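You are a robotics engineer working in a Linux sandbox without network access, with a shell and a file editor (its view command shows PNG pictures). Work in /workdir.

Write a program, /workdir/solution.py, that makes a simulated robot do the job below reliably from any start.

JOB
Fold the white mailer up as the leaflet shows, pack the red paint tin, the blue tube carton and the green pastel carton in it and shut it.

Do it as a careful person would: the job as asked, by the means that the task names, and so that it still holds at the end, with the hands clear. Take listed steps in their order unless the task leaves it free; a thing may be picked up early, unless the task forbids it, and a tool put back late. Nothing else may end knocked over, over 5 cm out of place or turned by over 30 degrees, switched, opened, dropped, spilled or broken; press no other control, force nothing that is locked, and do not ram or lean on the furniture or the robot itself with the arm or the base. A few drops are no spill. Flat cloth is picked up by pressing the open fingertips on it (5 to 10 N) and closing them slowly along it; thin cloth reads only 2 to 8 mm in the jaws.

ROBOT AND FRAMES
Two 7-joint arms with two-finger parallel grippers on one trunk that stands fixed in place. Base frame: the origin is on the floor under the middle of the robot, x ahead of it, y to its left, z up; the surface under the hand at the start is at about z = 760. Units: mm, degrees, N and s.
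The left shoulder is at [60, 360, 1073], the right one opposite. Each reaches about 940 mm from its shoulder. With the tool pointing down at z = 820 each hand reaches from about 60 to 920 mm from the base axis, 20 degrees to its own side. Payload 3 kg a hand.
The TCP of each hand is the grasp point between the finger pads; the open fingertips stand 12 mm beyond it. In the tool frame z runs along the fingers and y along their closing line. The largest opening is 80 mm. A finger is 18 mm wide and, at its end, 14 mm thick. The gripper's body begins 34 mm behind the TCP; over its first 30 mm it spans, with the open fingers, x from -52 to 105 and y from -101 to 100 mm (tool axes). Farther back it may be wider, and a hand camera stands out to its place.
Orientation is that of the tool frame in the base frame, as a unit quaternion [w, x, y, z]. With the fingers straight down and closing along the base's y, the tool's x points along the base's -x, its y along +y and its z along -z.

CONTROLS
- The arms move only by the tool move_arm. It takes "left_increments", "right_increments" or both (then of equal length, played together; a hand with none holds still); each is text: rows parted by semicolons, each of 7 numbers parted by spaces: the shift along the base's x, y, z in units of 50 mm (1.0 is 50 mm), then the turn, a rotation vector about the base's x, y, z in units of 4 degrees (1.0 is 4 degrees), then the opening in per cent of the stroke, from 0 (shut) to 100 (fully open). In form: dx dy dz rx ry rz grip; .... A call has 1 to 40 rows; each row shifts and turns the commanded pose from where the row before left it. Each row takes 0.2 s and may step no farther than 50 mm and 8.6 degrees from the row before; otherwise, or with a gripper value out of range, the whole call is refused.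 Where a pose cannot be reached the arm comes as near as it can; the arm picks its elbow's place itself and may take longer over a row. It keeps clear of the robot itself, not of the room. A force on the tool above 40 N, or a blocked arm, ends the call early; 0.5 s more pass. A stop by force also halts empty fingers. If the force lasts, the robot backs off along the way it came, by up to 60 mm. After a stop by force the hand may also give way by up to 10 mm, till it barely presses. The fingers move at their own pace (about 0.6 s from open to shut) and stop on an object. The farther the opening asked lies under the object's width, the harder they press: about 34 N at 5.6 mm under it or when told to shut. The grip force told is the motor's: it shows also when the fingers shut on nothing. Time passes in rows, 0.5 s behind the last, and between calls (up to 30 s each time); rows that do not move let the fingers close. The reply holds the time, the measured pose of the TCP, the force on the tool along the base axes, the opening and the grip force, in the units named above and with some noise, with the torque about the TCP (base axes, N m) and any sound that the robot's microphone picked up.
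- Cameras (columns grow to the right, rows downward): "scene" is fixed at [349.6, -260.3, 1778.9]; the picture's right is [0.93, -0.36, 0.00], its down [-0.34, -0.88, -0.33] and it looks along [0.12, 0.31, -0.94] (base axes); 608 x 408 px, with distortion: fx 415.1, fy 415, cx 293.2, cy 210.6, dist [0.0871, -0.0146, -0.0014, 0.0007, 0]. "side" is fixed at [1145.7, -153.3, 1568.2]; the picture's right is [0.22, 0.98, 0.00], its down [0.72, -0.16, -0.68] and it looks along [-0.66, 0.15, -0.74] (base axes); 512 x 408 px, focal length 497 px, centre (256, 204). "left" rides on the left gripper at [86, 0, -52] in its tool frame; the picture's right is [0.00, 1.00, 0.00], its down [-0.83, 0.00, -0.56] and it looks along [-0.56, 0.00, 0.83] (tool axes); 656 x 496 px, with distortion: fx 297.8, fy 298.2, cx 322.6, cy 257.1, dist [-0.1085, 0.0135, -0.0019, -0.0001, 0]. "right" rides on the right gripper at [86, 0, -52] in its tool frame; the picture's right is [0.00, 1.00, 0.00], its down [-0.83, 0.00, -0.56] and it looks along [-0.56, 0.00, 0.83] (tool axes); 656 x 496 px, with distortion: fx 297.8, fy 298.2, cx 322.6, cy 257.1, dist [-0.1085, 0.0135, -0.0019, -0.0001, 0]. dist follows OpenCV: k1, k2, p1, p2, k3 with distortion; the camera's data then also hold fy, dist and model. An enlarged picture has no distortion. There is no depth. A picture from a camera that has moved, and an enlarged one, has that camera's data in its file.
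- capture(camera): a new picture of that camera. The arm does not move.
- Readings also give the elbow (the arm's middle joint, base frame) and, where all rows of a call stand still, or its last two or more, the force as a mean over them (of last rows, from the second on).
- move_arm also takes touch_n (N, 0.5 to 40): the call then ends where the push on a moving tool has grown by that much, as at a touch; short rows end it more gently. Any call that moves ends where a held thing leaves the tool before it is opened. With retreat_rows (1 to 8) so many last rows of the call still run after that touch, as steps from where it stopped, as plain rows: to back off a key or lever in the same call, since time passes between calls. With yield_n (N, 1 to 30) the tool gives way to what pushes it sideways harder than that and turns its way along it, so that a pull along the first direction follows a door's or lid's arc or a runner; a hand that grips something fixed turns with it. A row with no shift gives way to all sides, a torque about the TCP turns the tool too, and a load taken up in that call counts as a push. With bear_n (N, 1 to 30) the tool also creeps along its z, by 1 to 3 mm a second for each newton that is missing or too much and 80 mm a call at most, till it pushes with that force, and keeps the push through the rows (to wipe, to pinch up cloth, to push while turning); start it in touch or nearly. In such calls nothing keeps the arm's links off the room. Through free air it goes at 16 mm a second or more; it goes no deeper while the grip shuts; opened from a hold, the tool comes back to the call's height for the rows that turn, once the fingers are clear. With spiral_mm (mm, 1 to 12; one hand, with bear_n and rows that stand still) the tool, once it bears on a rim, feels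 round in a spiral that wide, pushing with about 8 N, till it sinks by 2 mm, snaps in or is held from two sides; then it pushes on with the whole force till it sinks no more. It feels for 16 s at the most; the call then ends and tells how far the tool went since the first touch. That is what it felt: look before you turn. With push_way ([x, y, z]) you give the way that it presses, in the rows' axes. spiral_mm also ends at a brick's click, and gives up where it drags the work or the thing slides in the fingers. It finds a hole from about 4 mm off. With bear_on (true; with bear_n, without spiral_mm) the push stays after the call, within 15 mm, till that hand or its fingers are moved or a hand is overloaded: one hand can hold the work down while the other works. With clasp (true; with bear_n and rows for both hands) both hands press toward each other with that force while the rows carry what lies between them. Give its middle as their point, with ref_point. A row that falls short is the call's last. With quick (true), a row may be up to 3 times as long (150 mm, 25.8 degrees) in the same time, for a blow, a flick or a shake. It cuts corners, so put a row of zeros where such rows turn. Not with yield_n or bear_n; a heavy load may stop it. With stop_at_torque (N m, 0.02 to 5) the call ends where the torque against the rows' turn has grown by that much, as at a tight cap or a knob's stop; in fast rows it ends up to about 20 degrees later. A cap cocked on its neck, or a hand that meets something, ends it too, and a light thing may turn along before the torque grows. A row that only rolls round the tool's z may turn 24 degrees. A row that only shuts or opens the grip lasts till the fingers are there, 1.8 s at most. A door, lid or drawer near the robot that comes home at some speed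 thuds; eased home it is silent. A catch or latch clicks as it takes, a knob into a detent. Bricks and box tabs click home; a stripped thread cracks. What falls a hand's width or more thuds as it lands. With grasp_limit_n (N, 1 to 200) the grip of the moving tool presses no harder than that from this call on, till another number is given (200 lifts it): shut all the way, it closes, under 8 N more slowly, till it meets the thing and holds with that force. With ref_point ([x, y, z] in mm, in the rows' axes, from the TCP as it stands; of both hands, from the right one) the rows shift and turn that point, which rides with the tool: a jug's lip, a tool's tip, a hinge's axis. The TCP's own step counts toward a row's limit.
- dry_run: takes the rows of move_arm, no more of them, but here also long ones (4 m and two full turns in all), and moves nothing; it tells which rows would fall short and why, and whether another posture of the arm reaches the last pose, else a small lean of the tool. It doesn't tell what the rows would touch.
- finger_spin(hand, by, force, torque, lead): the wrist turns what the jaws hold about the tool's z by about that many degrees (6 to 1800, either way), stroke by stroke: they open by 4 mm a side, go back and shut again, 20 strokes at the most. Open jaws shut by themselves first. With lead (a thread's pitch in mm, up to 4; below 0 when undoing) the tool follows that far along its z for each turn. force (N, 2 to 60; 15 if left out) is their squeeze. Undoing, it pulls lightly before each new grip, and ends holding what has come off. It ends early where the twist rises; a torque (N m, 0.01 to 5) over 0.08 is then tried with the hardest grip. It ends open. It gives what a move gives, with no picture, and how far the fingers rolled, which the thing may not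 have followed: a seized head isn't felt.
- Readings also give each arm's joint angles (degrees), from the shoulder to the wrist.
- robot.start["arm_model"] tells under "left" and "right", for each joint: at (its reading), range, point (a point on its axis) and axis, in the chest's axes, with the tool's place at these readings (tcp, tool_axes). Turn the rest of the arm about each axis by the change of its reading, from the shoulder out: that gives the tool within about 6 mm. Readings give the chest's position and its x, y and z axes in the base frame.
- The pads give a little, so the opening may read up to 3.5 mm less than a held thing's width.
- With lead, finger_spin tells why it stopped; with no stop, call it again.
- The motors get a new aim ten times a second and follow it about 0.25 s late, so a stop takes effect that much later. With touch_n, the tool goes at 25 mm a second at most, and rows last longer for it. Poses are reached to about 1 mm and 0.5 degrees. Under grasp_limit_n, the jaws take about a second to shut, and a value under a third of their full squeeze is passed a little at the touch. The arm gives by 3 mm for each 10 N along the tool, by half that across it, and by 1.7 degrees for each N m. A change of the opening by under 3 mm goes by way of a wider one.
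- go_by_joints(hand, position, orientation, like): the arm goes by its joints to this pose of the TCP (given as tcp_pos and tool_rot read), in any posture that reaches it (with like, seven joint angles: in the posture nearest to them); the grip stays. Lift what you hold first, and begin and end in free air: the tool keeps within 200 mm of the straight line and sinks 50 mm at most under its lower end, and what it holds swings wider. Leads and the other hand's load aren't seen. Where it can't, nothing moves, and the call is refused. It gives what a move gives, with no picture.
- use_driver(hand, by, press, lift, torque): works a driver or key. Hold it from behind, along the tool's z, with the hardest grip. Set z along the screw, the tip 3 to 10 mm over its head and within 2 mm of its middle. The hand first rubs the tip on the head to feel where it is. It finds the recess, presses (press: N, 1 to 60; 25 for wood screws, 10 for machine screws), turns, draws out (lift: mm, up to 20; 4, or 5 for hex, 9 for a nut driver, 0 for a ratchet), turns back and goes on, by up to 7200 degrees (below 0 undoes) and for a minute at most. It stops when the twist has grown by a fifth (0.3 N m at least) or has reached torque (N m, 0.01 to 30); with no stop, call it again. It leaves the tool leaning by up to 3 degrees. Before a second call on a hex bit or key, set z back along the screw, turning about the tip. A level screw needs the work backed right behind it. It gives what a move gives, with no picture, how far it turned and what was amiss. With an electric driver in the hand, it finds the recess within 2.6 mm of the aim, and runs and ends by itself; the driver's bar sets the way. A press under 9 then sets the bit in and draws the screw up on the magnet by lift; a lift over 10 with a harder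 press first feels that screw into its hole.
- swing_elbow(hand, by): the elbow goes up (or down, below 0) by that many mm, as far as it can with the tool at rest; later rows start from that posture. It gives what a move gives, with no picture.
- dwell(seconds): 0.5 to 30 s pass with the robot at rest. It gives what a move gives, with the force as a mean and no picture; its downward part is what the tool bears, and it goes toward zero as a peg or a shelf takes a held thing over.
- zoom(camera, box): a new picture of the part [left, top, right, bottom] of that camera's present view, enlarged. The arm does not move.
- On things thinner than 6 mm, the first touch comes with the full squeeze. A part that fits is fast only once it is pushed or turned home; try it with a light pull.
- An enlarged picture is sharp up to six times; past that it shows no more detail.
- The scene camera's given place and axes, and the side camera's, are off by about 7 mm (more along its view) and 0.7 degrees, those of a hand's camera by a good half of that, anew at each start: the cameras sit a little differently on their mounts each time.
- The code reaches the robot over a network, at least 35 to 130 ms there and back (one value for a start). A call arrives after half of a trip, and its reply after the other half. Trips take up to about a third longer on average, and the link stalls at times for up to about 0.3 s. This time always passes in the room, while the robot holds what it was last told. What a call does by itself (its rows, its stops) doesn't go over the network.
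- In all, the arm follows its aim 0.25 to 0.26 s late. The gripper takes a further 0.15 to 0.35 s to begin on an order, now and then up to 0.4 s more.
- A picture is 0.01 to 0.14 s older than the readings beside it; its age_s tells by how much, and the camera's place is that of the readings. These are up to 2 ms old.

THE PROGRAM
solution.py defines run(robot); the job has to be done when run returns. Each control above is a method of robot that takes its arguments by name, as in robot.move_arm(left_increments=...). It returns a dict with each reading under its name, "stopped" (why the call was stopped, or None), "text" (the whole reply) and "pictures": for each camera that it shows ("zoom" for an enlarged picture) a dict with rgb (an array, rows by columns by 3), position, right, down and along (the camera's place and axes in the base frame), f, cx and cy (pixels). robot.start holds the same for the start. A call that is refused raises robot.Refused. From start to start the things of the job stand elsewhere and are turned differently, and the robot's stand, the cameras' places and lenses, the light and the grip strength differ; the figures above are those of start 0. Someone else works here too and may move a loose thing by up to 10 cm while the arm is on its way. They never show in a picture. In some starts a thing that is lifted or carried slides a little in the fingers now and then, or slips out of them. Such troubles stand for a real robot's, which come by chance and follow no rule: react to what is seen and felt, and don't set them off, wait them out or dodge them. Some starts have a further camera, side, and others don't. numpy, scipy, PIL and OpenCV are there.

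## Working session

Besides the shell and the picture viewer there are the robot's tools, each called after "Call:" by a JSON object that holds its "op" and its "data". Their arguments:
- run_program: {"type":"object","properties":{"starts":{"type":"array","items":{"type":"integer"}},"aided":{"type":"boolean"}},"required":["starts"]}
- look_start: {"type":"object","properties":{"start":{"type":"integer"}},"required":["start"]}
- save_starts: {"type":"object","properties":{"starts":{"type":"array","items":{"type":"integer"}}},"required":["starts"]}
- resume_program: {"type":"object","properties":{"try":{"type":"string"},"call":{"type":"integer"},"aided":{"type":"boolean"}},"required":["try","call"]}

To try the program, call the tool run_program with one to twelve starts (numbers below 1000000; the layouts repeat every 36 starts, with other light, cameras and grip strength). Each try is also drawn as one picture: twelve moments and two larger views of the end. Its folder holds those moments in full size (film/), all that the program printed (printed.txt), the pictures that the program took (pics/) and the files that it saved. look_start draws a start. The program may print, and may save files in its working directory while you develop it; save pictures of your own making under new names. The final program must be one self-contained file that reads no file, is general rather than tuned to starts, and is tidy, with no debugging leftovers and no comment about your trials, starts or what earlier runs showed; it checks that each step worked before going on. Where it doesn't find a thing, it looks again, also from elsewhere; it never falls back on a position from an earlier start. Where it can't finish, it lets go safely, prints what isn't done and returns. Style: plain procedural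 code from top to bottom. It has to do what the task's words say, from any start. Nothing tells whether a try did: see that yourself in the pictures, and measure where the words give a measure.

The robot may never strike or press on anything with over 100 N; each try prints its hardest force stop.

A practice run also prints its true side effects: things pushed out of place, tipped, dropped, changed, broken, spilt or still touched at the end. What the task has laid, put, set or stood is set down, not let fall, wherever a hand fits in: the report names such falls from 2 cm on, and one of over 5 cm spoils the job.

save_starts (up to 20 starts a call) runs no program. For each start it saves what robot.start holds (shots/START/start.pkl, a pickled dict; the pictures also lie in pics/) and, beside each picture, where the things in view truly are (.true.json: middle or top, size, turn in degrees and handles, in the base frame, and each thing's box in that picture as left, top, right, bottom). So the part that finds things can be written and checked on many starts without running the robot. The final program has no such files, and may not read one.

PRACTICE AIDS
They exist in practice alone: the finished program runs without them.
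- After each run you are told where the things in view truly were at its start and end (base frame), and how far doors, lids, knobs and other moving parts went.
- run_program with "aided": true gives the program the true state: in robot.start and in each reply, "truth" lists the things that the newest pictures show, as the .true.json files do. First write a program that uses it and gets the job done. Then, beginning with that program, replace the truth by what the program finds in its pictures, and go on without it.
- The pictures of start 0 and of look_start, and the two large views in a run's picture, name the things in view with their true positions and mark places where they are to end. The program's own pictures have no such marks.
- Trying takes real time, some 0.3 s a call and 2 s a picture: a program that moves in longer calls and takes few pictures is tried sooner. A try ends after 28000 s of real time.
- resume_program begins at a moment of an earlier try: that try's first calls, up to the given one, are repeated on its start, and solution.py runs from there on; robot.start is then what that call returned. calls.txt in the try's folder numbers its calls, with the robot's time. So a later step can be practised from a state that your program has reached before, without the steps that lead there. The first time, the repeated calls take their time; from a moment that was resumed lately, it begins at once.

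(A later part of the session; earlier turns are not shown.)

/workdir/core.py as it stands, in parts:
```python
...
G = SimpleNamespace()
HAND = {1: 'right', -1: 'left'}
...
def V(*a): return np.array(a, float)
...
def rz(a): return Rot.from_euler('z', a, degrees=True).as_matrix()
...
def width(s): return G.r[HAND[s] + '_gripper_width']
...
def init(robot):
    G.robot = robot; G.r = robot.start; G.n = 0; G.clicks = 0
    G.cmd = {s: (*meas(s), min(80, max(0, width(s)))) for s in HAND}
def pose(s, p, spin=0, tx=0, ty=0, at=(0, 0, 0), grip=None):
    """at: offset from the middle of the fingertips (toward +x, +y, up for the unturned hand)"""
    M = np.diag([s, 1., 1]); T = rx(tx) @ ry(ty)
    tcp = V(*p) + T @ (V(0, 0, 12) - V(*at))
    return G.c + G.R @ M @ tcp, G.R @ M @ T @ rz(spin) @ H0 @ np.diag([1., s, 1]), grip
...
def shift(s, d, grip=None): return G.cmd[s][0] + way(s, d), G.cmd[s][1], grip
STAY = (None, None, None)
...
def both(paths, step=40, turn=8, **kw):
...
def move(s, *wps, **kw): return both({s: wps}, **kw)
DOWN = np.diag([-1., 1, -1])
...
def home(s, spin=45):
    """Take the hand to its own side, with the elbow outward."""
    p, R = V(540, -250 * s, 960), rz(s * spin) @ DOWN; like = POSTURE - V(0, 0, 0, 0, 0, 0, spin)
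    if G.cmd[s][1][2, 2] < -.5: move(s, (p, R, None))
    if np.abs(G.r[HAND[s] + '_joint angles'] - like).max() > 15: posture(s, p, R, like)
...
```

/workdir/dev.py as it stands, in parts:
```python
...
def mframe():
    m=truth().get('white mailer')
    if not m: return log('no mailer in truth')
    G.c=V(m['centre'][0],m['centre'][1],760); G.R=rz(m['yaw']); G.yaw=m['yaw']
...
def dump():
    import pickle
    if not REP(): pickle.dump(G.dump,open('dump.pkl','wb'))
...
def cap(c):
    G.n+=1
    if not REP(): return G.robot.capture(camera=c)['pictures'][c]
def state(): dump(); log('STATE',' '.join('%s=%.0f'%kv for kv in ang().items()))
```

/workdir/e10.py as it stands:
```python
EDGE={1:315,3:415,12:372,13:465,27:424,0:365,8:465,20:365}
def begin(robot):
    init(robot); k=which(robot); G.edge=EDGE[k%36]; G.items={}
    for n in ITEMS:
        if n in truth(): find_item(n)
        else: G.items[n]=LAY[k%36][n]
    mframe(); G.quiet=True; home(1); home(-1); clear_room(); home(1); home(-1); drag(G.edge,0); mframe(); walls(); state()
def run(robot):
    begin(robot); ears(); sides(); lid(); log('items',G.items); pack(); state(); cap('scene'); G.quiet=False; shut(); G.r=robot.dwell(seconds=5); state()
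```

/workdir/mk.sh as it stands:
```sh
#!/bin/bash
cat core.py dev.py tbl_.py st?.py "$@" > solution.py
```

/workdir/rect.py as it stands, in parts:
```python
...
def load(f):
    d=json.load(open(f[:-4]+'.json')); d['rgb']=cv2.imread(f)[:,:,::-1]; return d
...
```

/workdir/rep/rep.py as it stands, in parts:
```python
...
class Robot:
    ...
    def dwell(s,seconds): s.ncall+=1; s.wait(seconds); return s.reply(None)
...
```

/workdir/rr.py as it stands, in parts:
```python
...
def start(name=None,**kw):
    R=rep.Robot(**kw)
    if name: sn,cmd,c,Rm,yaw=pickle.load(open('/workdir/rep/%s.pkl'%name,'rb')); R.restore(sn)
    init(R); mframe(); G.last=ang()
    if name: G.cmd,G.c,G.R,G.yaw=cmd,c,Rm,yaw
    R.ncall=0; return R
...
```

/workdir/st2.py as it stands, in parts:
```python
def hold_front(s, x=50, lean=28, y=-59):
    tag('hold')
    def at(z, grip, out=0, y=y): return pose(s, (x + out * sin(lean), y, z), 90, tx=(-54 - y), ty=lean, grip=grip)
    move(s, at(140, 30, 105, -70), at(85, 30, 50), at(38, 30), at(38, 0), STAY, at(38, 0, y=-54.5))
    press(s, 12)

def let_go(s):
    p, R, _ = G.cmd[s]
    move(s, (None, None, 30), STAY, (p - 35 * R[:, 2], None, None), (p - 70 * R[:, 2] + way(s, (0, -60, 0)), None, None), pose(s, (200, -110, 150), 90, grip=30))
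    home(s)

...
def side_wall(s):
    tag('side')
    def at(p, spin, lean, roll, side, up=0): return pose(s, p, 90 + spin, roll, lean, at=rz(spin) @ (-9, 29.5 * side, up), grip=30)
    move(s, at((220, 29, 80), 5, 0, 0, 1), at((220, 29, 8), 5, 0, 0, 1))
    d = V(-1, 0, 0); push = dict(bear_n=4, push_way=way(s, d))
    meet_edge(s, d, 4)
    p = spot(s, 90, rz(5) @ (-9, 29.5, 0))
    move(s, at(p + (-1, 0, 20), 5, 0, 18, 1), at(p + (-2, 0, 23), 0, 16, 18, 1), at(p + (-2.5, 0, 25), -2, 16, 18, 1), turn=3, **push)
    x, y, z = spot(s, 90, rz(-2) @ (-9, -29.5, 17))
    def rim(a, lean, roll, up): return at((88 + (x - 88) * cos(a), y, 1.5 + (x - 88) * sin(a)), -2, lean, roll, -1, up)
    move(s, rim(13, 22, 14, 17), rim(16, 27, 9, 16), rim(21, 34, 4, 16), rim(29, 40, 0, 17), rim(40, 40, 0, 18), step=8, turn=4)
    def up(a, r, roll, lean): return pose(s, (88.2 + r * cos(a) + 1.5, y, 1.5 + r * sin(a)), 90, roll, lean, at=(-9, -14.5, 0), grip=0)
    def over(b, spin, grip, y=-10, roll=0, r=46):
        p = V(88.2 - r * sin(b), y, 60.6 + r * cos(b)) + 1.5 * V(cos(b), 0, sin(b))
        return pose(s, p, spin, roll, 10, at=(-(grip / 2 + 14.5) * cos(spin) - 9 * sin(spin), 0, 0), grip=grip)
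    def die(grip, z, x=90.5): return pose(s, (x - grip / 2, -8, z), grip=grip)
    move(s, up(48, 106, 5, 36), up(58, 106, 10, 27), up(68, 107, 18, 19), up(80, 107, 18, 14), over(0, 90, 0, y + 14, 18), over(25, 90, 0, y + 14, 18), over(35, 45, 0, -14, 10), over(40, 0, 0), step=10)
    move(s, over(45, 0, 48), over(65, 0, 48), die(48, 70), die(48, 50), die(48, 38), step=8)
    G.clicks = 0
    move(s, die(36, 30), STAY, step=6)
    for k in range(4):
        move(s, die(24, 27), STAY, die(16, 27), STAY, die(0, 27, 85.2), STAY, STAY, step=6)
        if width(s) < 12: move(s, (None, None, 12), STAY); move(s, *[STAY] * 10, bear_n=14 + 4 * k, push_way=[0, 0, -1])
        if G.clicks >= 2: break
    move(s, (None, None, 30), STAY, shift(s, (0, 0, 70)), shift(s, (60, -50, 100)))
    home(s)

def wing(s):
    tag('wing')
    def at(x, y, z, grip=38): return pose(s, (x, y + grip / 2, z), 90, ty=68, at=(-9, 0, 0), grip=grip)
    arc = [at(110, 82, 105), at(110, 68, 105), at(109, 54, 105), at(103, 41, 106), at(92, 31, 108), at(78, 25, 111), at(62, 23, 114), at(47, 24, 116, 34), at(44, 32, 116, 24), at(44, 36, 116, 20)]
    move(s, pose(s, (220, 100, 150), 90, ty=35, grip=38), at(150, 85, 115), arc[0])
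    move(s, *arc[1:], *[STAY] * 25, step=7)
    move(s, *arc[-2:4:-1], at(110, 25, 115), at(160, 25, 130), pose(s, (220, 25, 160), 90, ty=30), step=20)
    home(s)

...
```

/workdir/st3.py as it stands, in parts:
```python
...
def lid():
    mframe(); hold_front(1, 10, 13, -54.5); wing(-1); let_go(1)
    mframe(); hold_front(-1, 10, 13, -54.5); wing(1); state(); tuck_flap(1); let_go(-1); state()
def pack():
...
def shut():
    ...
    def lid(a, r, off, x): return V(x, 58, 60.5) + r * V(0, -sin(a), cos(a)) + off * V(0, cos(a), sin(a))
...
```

View /workdir/runs/031_start0/film.png

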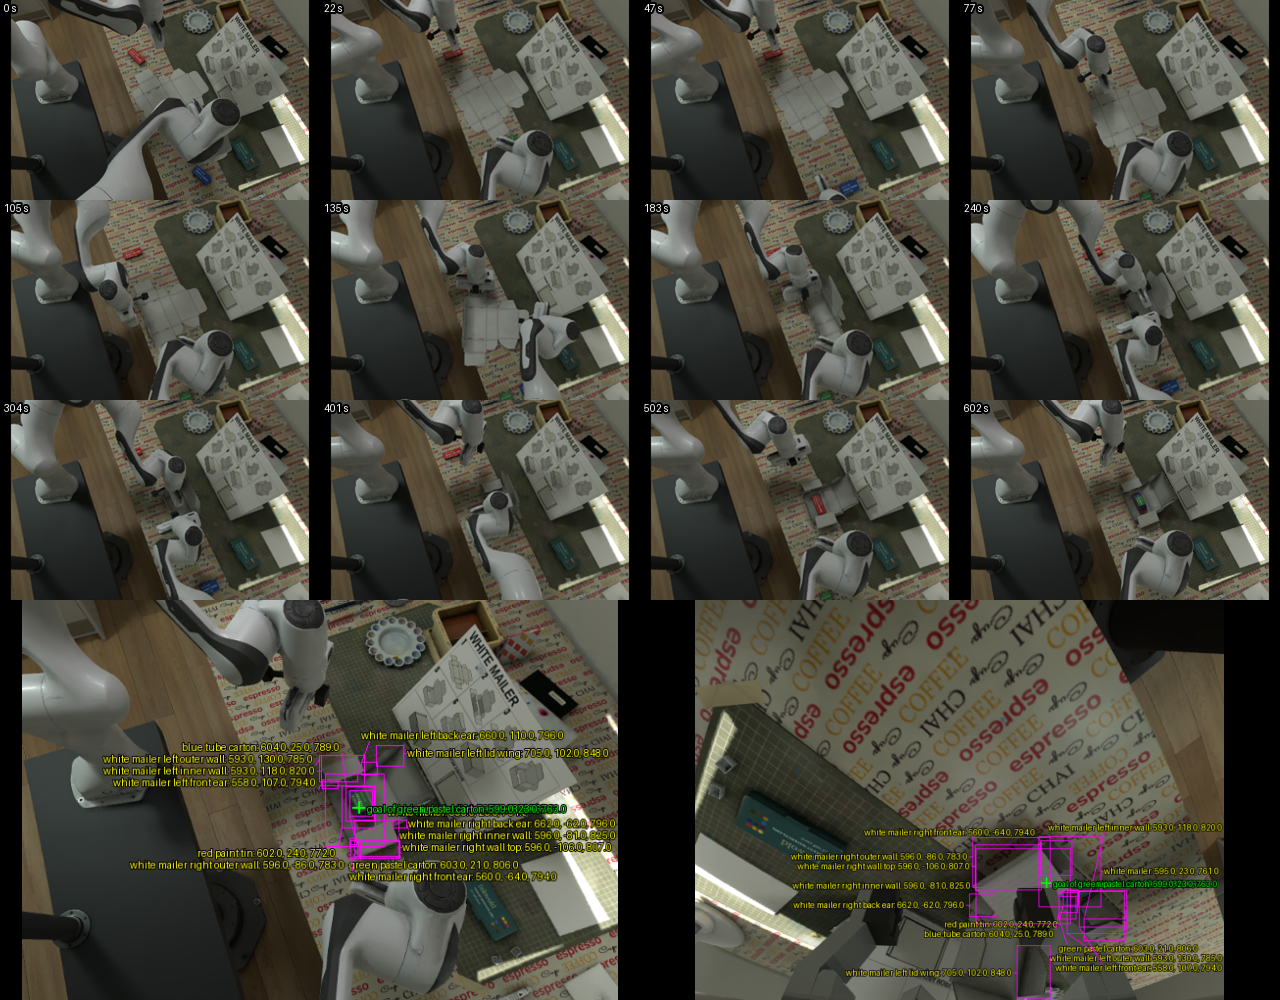

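```bash
cd /workdir; python3 dv.py 031_start0 109 119 low,lwt,liw,lbe,lfe,bw,wm p; echo; python3 dv.py 031_start0 138 146 row,rwt,riw,rbe,rfe,bw,wm p; echo;  python3 dv.py 031_start8 104 112 low,lwt,liw,lbe,lfe,bw,wm p; echo; python3 dv.py 031_start8 130 137 row,rwt,riw,rbe,rfe,bw,wm p
```

```text
109: 90 95 26 92 91 85 (1 1 1)-1/0 l(66 -9 39) F(0 1 2) w47.8
110: 90 99 40 90 91 86 (1 1 1)0/0 l(71 -9 30) F(-2 -1 1) w36.2
111: 90 70 110 90 90 86 (0 1 1)0/0 l(85 -9 29) F(1 -5 9) w9.2
112: 90 70 110 90 90 86 (0 1 2)0/0 l(86 -9 30) F(-1 0 2) w9.3
113: 90 69 108 90 90 86 (0 1 1)0/0 l(84 -8 18) F(1 -3 13) w12.0
114: 90 69 111 90 90 86 (0 1 1)0/0 l(85 -9 25) F(-3 1 2) w8.9
115: 90 70 109 90 90 86 (0 1 1)0/0 l(86 -9 25) F(-3 0 1) w12.5
116: 90 70 109 90 90 86 (0 1 1)0/0 l(85 -8 18) F(3 -3 18) w11.9
117: 90 69 111 90 90 86 (0 1 2)0/0 l(85 -10 26) F(-2 0 1) w9.1
118: 90 69 109 90 90 86 (-1 0 2)0/0 l(86 -10 25) F(-4 0 0) w9.9
119: 90 69 109 90 90 86 (-1 0 1)0/0 l(85 -8 18) F(3 -5 23) w12.4

138: 90 96 23 90 90 - (-2 2 1)1/0 r(66 -8 40) F(0 0 2) w48.1
139: 90 98 42 90 90 - (-2 2 1)1/0 r(71 -8 31) F(-2 0 2) w36.2
140: 90 69 111 90 90 - (-1 2 1)1/0 r(84 -8 30) F(1 -4 7) w9.0
141: 90 70 107 90 90 - (-1 2 2)1/0 r(84 -9 30) F(-1 0 1) w12.4
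142: 90 70 107 90 90 - (-1 2 1)1/0 r(84 -8 18) F(1 -3 12) w12.2
143: 90 68 112 90 90 - (0 1 2)0/0 r(85 -8 25) F(-4 0 1) w9.1
144: 90 70 107 90 90 - (0 2 1)0/0 r(84 -8 26) F(-2 -2 0) w11.3
145: 90 70 106 90 90 - (0 2 1)0/0 r(83 -7 18) F(2 -5 18) w12.2
146: 90 69 111 90 90 - (0 2 2)0/0 r(85 -10 25) F(-4 -1 1) w8.9

104: 90 99 39 91 92 86 (1 1 1)-1/0 l(71 -8 30) F(-1 -1 1) w36.6
105: 90 70 110 90 90 86 (1 0 1)-1/0 l(85 -8 29) F(0 -4 4) w9.0
106: 90 70 109 90 90 86 (0 0 1)-1/0 l(85 -8 30) F(0 0 0) w12.0
107: 90 69 109 90 90 86 (0 0 1)-1/0 l(84 -7 18) F(2 -3 13) w12.0
108: 90 69 111 90 90 86 (0 1 1)0/0 l(85 -9 25) F(-2 -2 0) w8.9
109: 90 70 105 89 90 86 (-1 0 1)0/0 l(85 -9 25) F(-4 -1 0) w13.0
110: 90 70 104 89 90 86 (-1 0 1)0/0 l(84 -8 18) F(-1 -3 19) w13.4
111: 90 69 111 90 90 86 (0 0 2)0/0 l(86 -9 25) F(-2 0 0) w8.7
112: 90 70 106 90 90 86 (-1 0 2)0/0 l(85 -9 25) F(-4 -2 0) w12.7

130: 90 23 15 91 92 - (-2 2 1)1/0 r(74 -10 95) F(1 -1 1) w0.0
131: 90 99 20 90 92 - (-2 1 1)1/0 r(66 -7 40) F(0 0 3) w48.4
132: 90 99 40 90 92 - (-1 1 2)1/0 r(71 -8 31) F(-2 -1 1) w35.3
133: 90 70 110 90 90 - (0 1 1)0/0 r(85 -9 30) F(1 -3 8) w8.9
134: 90 77 102 90 90 - (0 1 2)0/0 r(85 -9 30) F(0 0 -1) w11.9
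135: 90 88 92 90 90 - (0 1 1)0/0 r(84 -8 16) F(1 -2 13) w11.9
136: 90 88 91 - 90 - (0 0 2)0/0 r(145 -59 108) F(0 -1 0) w29.8
137: - - 91 - 90 86 (0 0 2)0/0 r(254 -52 190) F(0 0 1) w29.8
```

```bash
cd /workdir; python3 - <<'E'
s=open('st2.py').read()
old=s[s.index("    def die(grip, z, x=90.5)"):s.index("def wing(s)")]
new='''    move(s, up(48, 106, 5, 36), up(58, 106, 10, 27), up(68, 107, 18, 19), up(80, 107, 18, 14), over(0, 90, 0, y + 14, 18), over(25, 90, 0, y + 14, 18), over(35, 45, 0, -14, 10), over(40, 0, 0), step=10)
    move(s, over(45, 0, 48), over(65, 0, 48), die(s, 48, 70), die(s, 48, 50), die(s, 48, 38), step=8)
    G.clicks = 0
    move(s, die(s, 36, 30), STAY, step=6)
    return lock(s)

def die(s, grip, z, x=90.5): return pose(s, (x - grip / 2, -8, z), grip=grip)

def lock(s):
    for k in range(4):
        move(s, die(s, 24, 27), STAY, die(s, 16, 27), STAY, die(s, 0, 27, 85.2), STAY, STAY, step=6, grasp_limit_n=200)
        if width(s) < 12: move(s, *[STAY] * 14, bear_n=18 + 4 * k, push_way=[0, 0, -1], grasp_limit_n=10)
        if G.clicks >= 2: break
    move(s, (None, None, 30), STAY, shift(s, (0, 0, 70)), shift(s, (60, -50, 100)), grasp_limit_n=200)
    home(s)
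    return G.clicks >= 2

'''
s=s.replace(old,new)
open('st2.py','w').write(s)
E
cat > e9.py <<'E'
def run(robot):
    init(robot); G.edge=365; mframe(); G.quiet=True
    G.items={'red paint tin': (V(475., 400., 760.), 0), 'blue tube carton': (V(565., -400.,  760.), 0), 'green pastel carton': (V(445., -400.,  760.), 0)}
    G.cmd[1]=(*G.cmd[1][:2],0)
    ok=lock(-1); state(); let_go(1)
    if not ok: return
    mframe(); hold_front(-1, y=-55); ok=side_wall(1); state(); let_go(-1)
    if not ok: return
    lid(); pack(); state(); cap('scene'); G.quiet=False; shut(); G.r=robot.dwell(seconds=5); state()
E
./mk.sh e9.py; python3 -c "import solution"; sed -n 108,114p runs/031_start0/calls.txt | cut -c1-100
```

```text
108 288.6 s move_arm
109 291.8 s move_arm
110 292.9 s move_arm
111 295.6 s move_arm
112 297.9 s move_arm
113 300.5 s move_arm
114 302.9 s move_arm
```

Call:
{"op": "resume_program", "data": {"try": "031_start0", "call": 110, "aided": true}}

```text
start 0: the program ran to its end; ended at 556 s after 102 calls; force stops 0; side effects: none; picture: runs/032_start0/film.png
truly, at the start (base frame, mm): white mailer middle [513.0, 66.0, 762.0], turned -82.0 degrees; red paint tin middle [487.0, 376.0, 769.0], turned -70.0 degrees; white mailer inside top [517.0, 67.0, 764.0], turned -82.0 degrees; blue tube carton middle [555.0, -341.0, 768.0], turned -64.0 degrees; green pastel carton middle [587.0, -187.0, 768.0], turned -100.0 degrees; white mailer right inner wall middle [539.0, -115.0, 763.0], turned to -0.0 degrees (shut 90.0, open 0.0); white mailer right wall top middle [535.0, -83.0, 763.0], turned to -0.0 degrees (shut 90.0, open 0.0); white mailer left inner wall middle [487.0, 247.0, 762.0], turned to -0.0 degrees (shut 90.0, open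 0.0); white mailer left wall top middle [492.0, 216.0, 762.0], turned to -0.0 degrees (shut 90.0, open 0.0); white mailer left back ear middle [579.0, 185.0, 763.0], turned to 0.0 degrees (shut 90.0, open 0.0); white mailer left outer wall middle [497.0, 183.0, 762.0], turned to -0.0 degrees (shut 90.0, open 0.0); white mailer right outer wall middle [530.0, -51.0, 763.0], turned to -0.0 degrees (shut 90.0, open 0.0); white mailer right back ear middle [610.0, -30.0, 763.0], turned to -0.0 degrees (shut 90.0, open 0.0); white mailer right front ear middle [447.0, -53.0, 762.0], turned to -0.0 degrees (shut 90.0, open 0.0); white mailer left lid wing middle [664.0, 187.0, 764.0], turned to 0.0 degrees (shut 90.0, open 0.0); white mailer left front ear middle [417.0, 162.0, 762.0], turned to 0.0 degrees (shut 90.0, open 0.0)
truly, at the end (base frame, mm): white mailer middle [591.0, 9.0, 761.0], turned -90.0 degrees; red paint tin middle [599.0, 8.0, 772.0], turned -90.0 degrees; white mailer inside top [595.0, 9.0, 763.0], turned -90.0 degrees; blue tube carton middle [601.0, 8.0, 789.0], turned 90.0 degrees; green pastel carton middle [600.0, 10.0, 806.0], turned -91.0 degrees; white mailer left wall top middle [591.0, 94.0, 821.0], turned to 83.4 degrees (shut 90.0, open 0.0); white mailer right wall top middle [591.0, -77.0, 821.0], turned to 83.1 degrees (shut 90.0, open 0.0); white mailer left front ear middle [560.0, 94.0, 790.0], turned to 89.5 degrees (shut 90.0, open 0.0); white mailer left outer wall middle [591.0, 97.0, 791.0], turned to 89.6 degrees (shut 90.0, open 0.0); white mailer left lid wing middle [591.0, 86.0, 798.0], turned to 89.1 degrees (shut 90.0, open 0.0); white mailer left inner wall middle [591.0, 90.0, 792.0], turned to 95.9 degrees (shut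 90.0, open 0.0); white mailer right front ear middle [560.0, -77.0, 790.0], turned to 89.5 degrees (shut 90.0, open 0.0); white mailer right outer wall middle [591.0, -80.0, 791.0], turned to 89.6 degrees (shut 90.0, open 0.0); white mailer left back ear middle [621.0, 94.0, 789.0], turned to 89.5 degrees (shut 90.0, open 0.0); white mailer right lid wing middle [591.0, -69.0, 798.0], turned to 89.2 degrees (shut 90.0, open 0.0); white mailer right inner wall middle [591.0, -73.0, 792.0], turned to 96.1 degrees (shut 90.0, open 0.0)
truly, parts that move: white mailer right inner wall turns from 90 (shut) to 0 (open) degrees: -0 at the start, -0 to 110.2 on the way, 96.1 at the end; white mailer right wall top turns from 90 (shut) to 0 (open) degrees: -0 at the start, -0.1 to 99.4 on the way, 83.1 at the end; white mailer left inner wall turns from 90 (shut) to 0 (open) degrees: -0 at the start, -0 to 110.1 on the way, 95.9 at the end; white mailer left wall top turns from 90 (shut) to 0 (open) degrees: -0 at the start, -0.6 to 98.7 on the way, 83.4 at the end; white mailer left back ear turns from 90 (shut) to 0 (open) degrees: 0 at the start, -24.7 to 164.5 on the way, 89.5 at the end; white mailer left outer wall turns from 90 (shut) to 0 (open) degrees: -0 at the start, -0.4 to 90.5 on the way, 89.6 at the end; white mailer right outer wall turns from 90 (shut) to 0 (open) degrees: -0 at the start, -0.7 to 90.4 on the way, 89.6 at the end; white mailer right back ear turns from 90 (shut) to 0 (open) degrees: -0 at the start, -10.6 to 151.8 on the way, 89.5 at the end
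```

```bash
cd /workdir; cat $(find runs/032_start0 -name log.txt) | cut -c1-190 | tail -42
```

```text
#2 t296  (0 0 0)0/0 | bw=86 fw=89 lbe=90 lfe=90 liw=98 low=90 lwt=83 rbe=87 rfe=89 | l(85.4 -6.4 19.0) F(2.8 0.1 14.4) w9.5 heard: click, click
STATE bw=86 fw=89 lfe=90 liw=97 lid=7 rbe=87 rfe=89 riw=0 rlw=-0 row=1 rwt=0
#11 t315 side (0 2 0)0/0 |  | r(231.3 -0.7 0.3) F(0.4 1.0 0.1) STOP touch
#20 t341  (-1 2 0)0/0 | rbe=90 riw=97 row=90 rwt=83 | r(84.4 -7.1 19.7) F(2.6 1.0 14.3) w9.5 heard: click, click
STATE bw=86 fw=89 lbe=89 lfe=90 liw=97 llw=-0 low=90 lwt=82 lid=7 rfe=90 riw=96
STATE bw=89 fw=91 lbe=90 lfe=90 liw=97 low=90 lwt=82 rfe=90 riw=96 row=90 rwt=83
STATE lbe=90 lfe=90 liw=97 llw=89 low=90 lwt=82 rfe=90 riw=96 rlw=89 row=90 rwt=83
STATE lbe=90 lfe=90 liw=97 llw=89 low=90 lwt=82 rfe=90 riw=96 rlw=89 row=90 rwt=83
#80 t502 shut (0 0 0)0/0 | llw=89 rlw=89 | l(209.8 20.3 170.3) F(0.3 0.6 -0.3)
#81 t504  (0 0 0)0/0 | bw=90 lid=-55 | l(83.3 -9.6 77.4) F(0.8 1.0 0.2)
#82 t505  (0 0 0)0/0 |  | l(83.5 -9.7 71.1) F(0.3 -0.4 0.5)
#83 t507  (0 0 0)0/0 |  | l(82.4 -9.2 70.7) F(1.2 -2.5 18.5)
#84 t510  (0 0 0)0/0 |  | r(209.8 20.2 170.5) F(-0.2 1.7 -1.1)
#85 t512  (0 0 0)0/0 | tf=58 | r(59.9 155.1 69.1) F(0.8 0.9 -0.5)
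#86 t517  (0 0 0)0/0 | lid=44 | r(54.5 14.0 117.4) F(0.9 -0.1 2.0)
#87 t521  (0 0 0)0/0 |  | r(54.4 -33.8 139.0) F(0.7 0.2 2.1)
#88 t523 fold (0 0 0)0/0 | tf=68 | r(54.6 -35.3 132.8) F(0.7 -0.2 1.4)
#89 t524  (0 0 0)0/0 | tf=82 | r(54.1 -31.2 126.1) F(1.3 -0.9 0.9)
#90 t525  (0 0 0)0/0 | tf=95 | r(54.2 -22.9 120.1) F(-1.2 -1.8 2.4)
#91 t526  (0 0 0)0/0 | tf=110 | r(54.5 -13.5 113.0) F(-1.1 -2.8 2.5)
#92 t527  (0 0 0)0/0 | tf=119 | r(54.1 -9.0 107.4) F(-0.8 -3.4 1.3)
#93 t528  (0 0 0)0/0 | lid=52 | r(54.3 -13.6 99.9) F(0.3 -2.1 3.7)
#94 t530  (0 0 0)0/0 | tf=116 | r(54.2 -18.1 92.7) F(-0.1 1.2 3.8)
#95 t531  (0 0 0)0/0 |  | r(54.1 -22.2 85.6) F(0.2 -0.9 6.4)
#96 t533 in (0 0 0)0/0 |  | r(55.4 -32.2 86.4) F(-0.6 -0.7 0.9) STOP  row 7 (right hand): the held thing left the tool; the commanded pose is now the measured one
#97 t536  (0 0 0)0/0 |  | r(55.7 -31.3 69.1) F(0.6 -1.0 7.9)
STATE lbe=90 lfe=90 liw=96 llw=89 low=90 lwt=83 rfe=90 riw=96 rlw=89 row=90 rwt=83
#98 t542  (0 0 0)0/0 | lid=90 tf=90 | r(209.9 19.0 168.9) F(-0.2 -0.3 1.0)
STATE bw=91 fw=89 lbe=90 lfe=90 liw=96 llw=89 low=90 lwt=83 lid=90 rlw=89 tf=90
#99 t544  (-7 -2 0)0/0 |  | l(214.2 18.7 164.4) F(-1.2 0.2 -0.4)
STATE lbe=90 lfe=90 liw=96 llw=89 low=90 lwt=83 rbe=90 riw=96 rlw=89 row=90 rwt=83
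#100 t547  (-7 -2 0)0/0 |  | r(252.0 -52.6 187.9) F(-0.6 -0.4 0.5)
#101 t551  (-7 -2 0)0/0 |  | l(247.8 -52.9 188.3) F(-0.5 -1.2 0.8)
STATE lbe=90 lfe=90 liw=96 llw=89 low=90 lwt=83 rfe=90 riw=96 rlw=89 row=90 rwt=83
```

View /workdir/runs/032_start0/film.png

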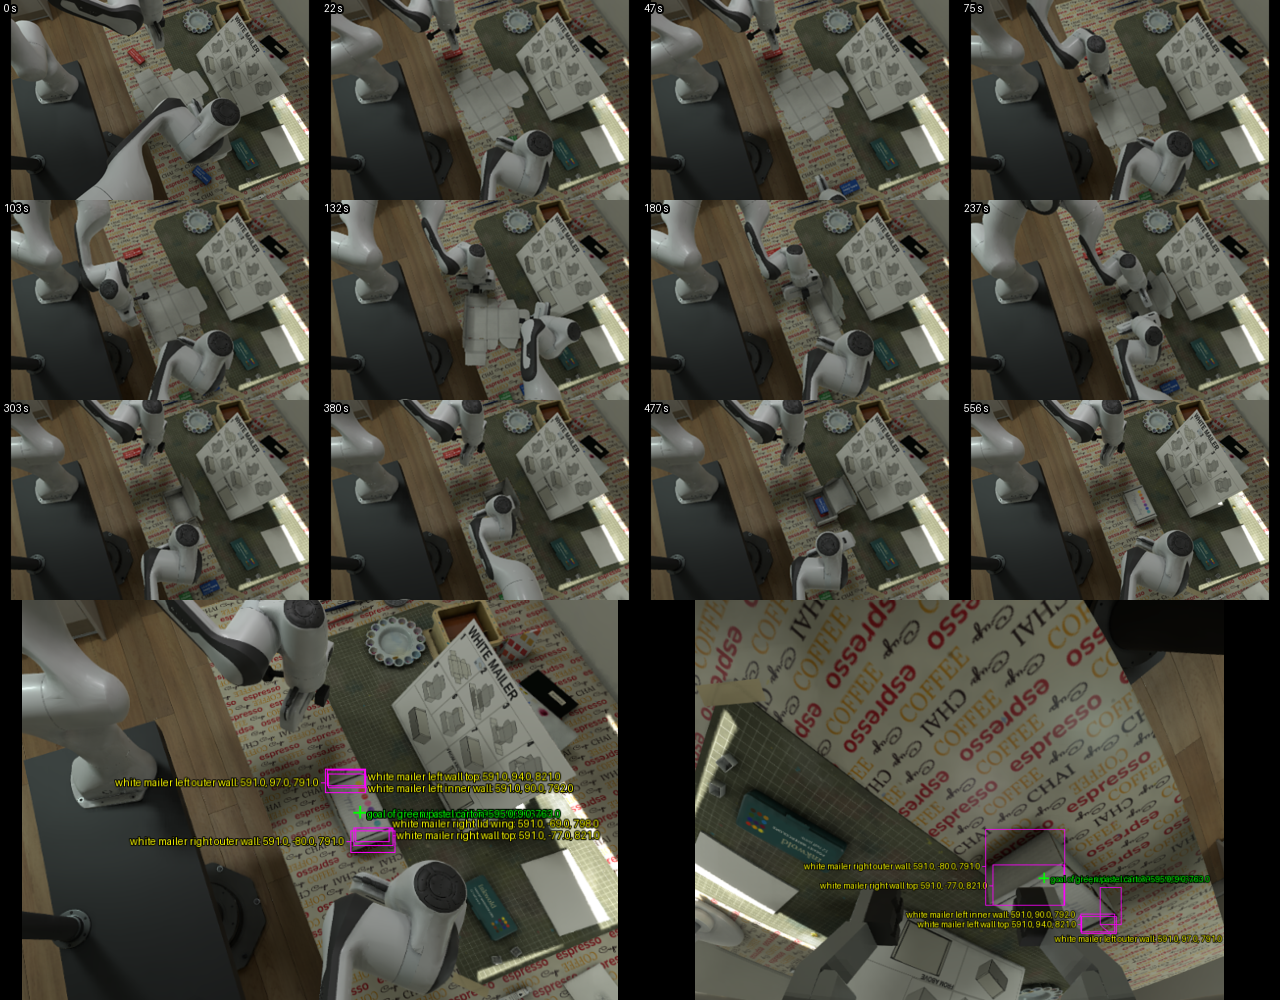

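```bash
cd /workdir
mkdir -p bak; cp core.py dev.py st?.py e10.py bak/; cat rect.py; python3 -c "
import cv2,scipy,numpy;print(cv2.__version__,scipy.__version__,numpy.__version__,hasattr(cv2,'SIFT_create'))"; nproc; ls runs/032_start0 runs/032_start0/pics; cat runs/032_start0/pics/*scene*.json | head -c 900; python3 - <<'E'
import pickle,numpy as np
for k in range(36):
    S=pickle.load(open('shots/%d/start.pkl'%k,'rb')); P=S['pictures']
    print(k,' '.join('%s%.0f/%.0f'%(c[:2],np.percentile(P[c]['rgb'],50),np.percentile(P[c]['rgb'],95)) for c in ('left','right')),np.round(P['scene']['position']).astype(int),end=' | ' if k%3<2 else '\n')
print({k:(v if k!='rgb' else v.shape) for k,v in P['left'].items()})
E
```

```text
import json,glob,cv2,numpy as np
from lib import *
def load(f):
    d=json.load(open(f[:-4]+'.json')); d['rgb']=cv2.imread(f)[:,:,::-1]; return d
def proj(p,X):
    X=X-np.array(p['position']); x=X@np.array(p['right']); y=X@np.array(p['down']); z=X@np.array(p['along'])
    x=x/z;y=y/z
    if 'dist' in p:
        k1,k2,p1,p2,k3=p['dist']; r=x*x+y*y; s=1+k1*r+k2*r*r+k3*r**3
        x,y=x*s+2*p1*x*y+p2*(r+2*x*x),y*s+p1*(r+2*y*y)+2*p2*x*y
    return np.stack([p['cx']+p['f']*x,p['cy']+p.get('fy',p['f'])*y],-1)
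if __name__=='__main__':
    G.c=V(513,66,760);G.R=rz(-82)
    s=4; xs=np.arange(-230,230,1/s); ys=np.arange(290,-130,-1/s)
    X,Y=np.meshgrid(xs,ys); P=np.stack([X,Y,X*0+4],-1)@G.R.T+G.c
    out=np.zeros(X.shape+(3,),np.uint8)
    for f in ['runs/005_start0/pics/002_left.png']+sorted(glob.glob('runs/005_start0/pics/*zoom.png')):
        p=load(f); uv=proj(p,P).astype(np.float32); m=(uv[...,0]>1)&(uv[...,0]<654)&(uv[...,1]>1)&(uv[...,1]<494)
        out[m]=cv2.remap(p['rgb'][:,:,::-1].copy(),uv[...,0],uv[...,1],cv2.INTER_CUBIC)[m]
    cv2.imwrite('v/rect_raw.png',out)
    o=out.copy()
    for x in range(-220,230,20): cv2.line(o,((x+230)*s,0),((x+230)*s,1680),(255,0,0),1); cv2.putText(o,str(x),((x+230)*s+2,14),0,.5,(0,0,255),2)
    for y in range(-120,290,20): cv2.line(o,(0,(290-y)*s),(1840,(290-y)*s),(255,0,0),1); cv2.putText(o,str(y),(2,(290-y)*s-2),0,.5,(0,0,255),2)
    cv2.imwrite('v/o.png',o)
    hsv=cv2.cvtColor(cv2.GaussianBlur(out,(5,5),0),cv2.COLOR_BGR2LAB)
    m=((hsv[...,2]<135)&(hsv[...,0]>110)&(hsv[...,1]<132)).astype(np.uint8); m=cv2.morphologyEx(m,cv2.MORPH_OPEN,np.ones((7,7),np.uint8))
    cs,_=cv2.findContours(m,cv2.RETR_LIST,cv2.CHAIN_APPROX_NONE); c=max(cs,key=len); a=cv2.approxPolyDP(c,2.5,True)[:,0]
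    print([(round(u/s-230,1),round(290-v/s,1)) for u,v in a.tolist()])
4.12.0 1.16.1 2.3.5 True
2
runs/032_start0:
calls.txt
dump.pkl
film
film.png
log.txt
pics
printed.txt
solution.py

runs/032_start0/pics:
230_scene.json
230_scene.png
{"position": [349.6, -260.3, 1778.9], "right": [0.9333, -0.359, 0.0], "down": [-0.3387, -0.8805, -0.3316], "along": [0.119, 0.3095, -0.9434], "f": 415.1, "cx": 293.2, "cy": 210.6, "fy": 415.0, "dist": [0.0871, -0.0146, -0.0014, 0.0007, 0], "model": "radial", "age_s": 0.015}0 le105/146 ri90/140 [ 350 -260 1779] | 1 le111/164 ri82/139 [ 243  -24 1806] | 2 le82/134 ri71/113 [ 240 -383 2092]
3 le92/136 ri73/120 [ 371  113 1867] | 4 le95/128 ri82/127 [ 336 -103 1834] | 5 le107/149 ri83/142 [ 636  -52 1890]
6 le138/217 ri65/107 [ 409 -179 1801] | 7 le90/134 ri72/123 [ 455   42 1771] | 8 le83/153 ri79/135 [ 518 -113 1771]
9 le100/143 ri83/132 [ 418  162 1862] | 10 le107/160 ri90/147 [ 186   -7 2095] | 11 le75/117 ri78/127 [ 773  102 1777]
12 le103/143 ri80/123 [ 235    5 1702] | 13 le90/145 ri83/134 [ 486 -310 1776] | 14 le96/138 ri92/143 [ 398 -138 1814]
15 le102/144 ri79/134 [ 335   53 1822] | 16 le95/138 ri79/129 [ 322  123 1829] | 17 le104/151 ri85/144 [ 416   14 1818]
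18 le89/120 ri83/128 [ 378   61 1810] | 19 le104/147 ri83/144 [ 746   39 1863] | 20 le102/146 ri78/128 [ 434  -30 1837]
21 le84/130 ri73/119 [ 139  -46 2090] | 22 le91/136 ri80/138 [ 442  -58 1798] | 23 le80/119 ri70/116 [ 354   19 1774]
24 le87/126 ri80/130 [ 244 -125 1765] | 25 le85/123 ri79/124 [ 507   44 1808] | 26 le104/146 ri75/115 [ 294   -3 1831]
27 le86/130 ri78/124 [ 808  152 1784] | 28 le96/138 ri78/119 [ 394 -147 1796] | 29 le89/144 ri73/114 [ 591 -102 1817]
30 le97/152 ri81/135 [ 467 -203 1810] | 31 le104/148 ri76/126 [ 482   28 1778] | 32 le89/129 ri77/131 [ 253 -240 2071]
33 le79/137 ri72/115 [ 273 -209 1833] | 34 le74/118 ri76/127 [ 582  -51 1826] | 35 le97/142 ri69/105 [ 320   -2 1766]
{'position': array([ 538.9,  211.4, 1076.5]), 'right': array([ 1.e-04,  1.e+00, -5.e-04]), 'down': array([8.274e-01, 3.000e-04, 5.616e-01]), 'along': array([ 5.616e-01, -4.000e-04, -8.274e-01]), 'f': 297.8, 'cx': 322.6, 'cy': 257.1, 'fy': 298.2, 'dist': array([-1.085e-01,  1.350e-02, -1.900e-03, -1.000e-04,  0.000e+00]), 'model': 'radial', 'age_s': 0.035, 'rgb': (496, 656, 3)}
```

```bash
cd /workdir; cat > e11.py <<'E'
def run(robot):
    init(robot); mframe(); G.quiet=True; home(1); home(-1)
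    for x,y,z,spin in ((520,250,960,45),(500,340,1100,-50),(470,330,1100,0),(500,150,1100,0),(520,260,1100,90),(480,300,1100,165),(520,250,1060,60)):
        both({s:[(V(x,-s*y,z),rz(s*spin)@DOWN,80)] for s in HAND})
        for s in HAND: cap(HAND[s])
    dump()
E
./mk.sh e11.py; python3 - <<'E'
import pickle,json,glob
import numpy as np
o=[]
for k in range(36):
    T={}
    for f in glob.glob('shots/%d/**/*.true.json'%k,recursive=True):
        d=json.load(open(f)); d=d if isinstance(d,list) else d.get('things',d.get('truth'))
        for t in d: T[t['name']]=t
    w=[t for n,t in T.items() if 'water' in n]
    m=T.get('white mailer')
    o.append('%d:%s %s'%(k,'%.0f'%(w[0]['centre'][0]-420) if w else '?', '(%.0f,%.0f,%.0f)'%(*m['centre'][:2],m['yaw']) if m else '?'))
print(' | '.join(o))
E
```

```text
0:? (513,66,-82) | 1:314 (452,85,-53) | 2:? (528,-17,-121) | 3:415 (639,137,167) | 4:? (563,79,-106) | 5:? (634,-23,-56) | 6:? (576,-128,-113) | 7:? (607,-37,-64) | 8:? (648,-182,-30) | 9:414 (538,44,-95) | 10:364 (526,62,-95) | 11:? (564,-32,-100) | 12:? (509,77,153) | 13:465 (730,-18,100) | 14:? (507,-26,-88) | 15:? (627,-79,64) | 16:314 (546,57,-31) | 17:? (586,66,-69) | 18:? (596,-25,-41) | 19:? (593,100,-58) | 20:? (563,165,-43) | 21:? (630,137,-82) | 22:414 (541,84,-102) | 23:? (611,88,-71) | 24:? (577,-24,-82) | 25:364 (485,31,-126) | 26:? (609,6,-151) | 27:? (585,0,-82) | 28:364 (595,13,47) | 29:? (495,-130,-73) | 30:? (601,30,-75) | 31:? (715,22,130) | 32:? (592,98,-57) | 33:? (448,-141,-79) | 34:? (609,-60,-65) | 35:? (500,-18,-144)
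```

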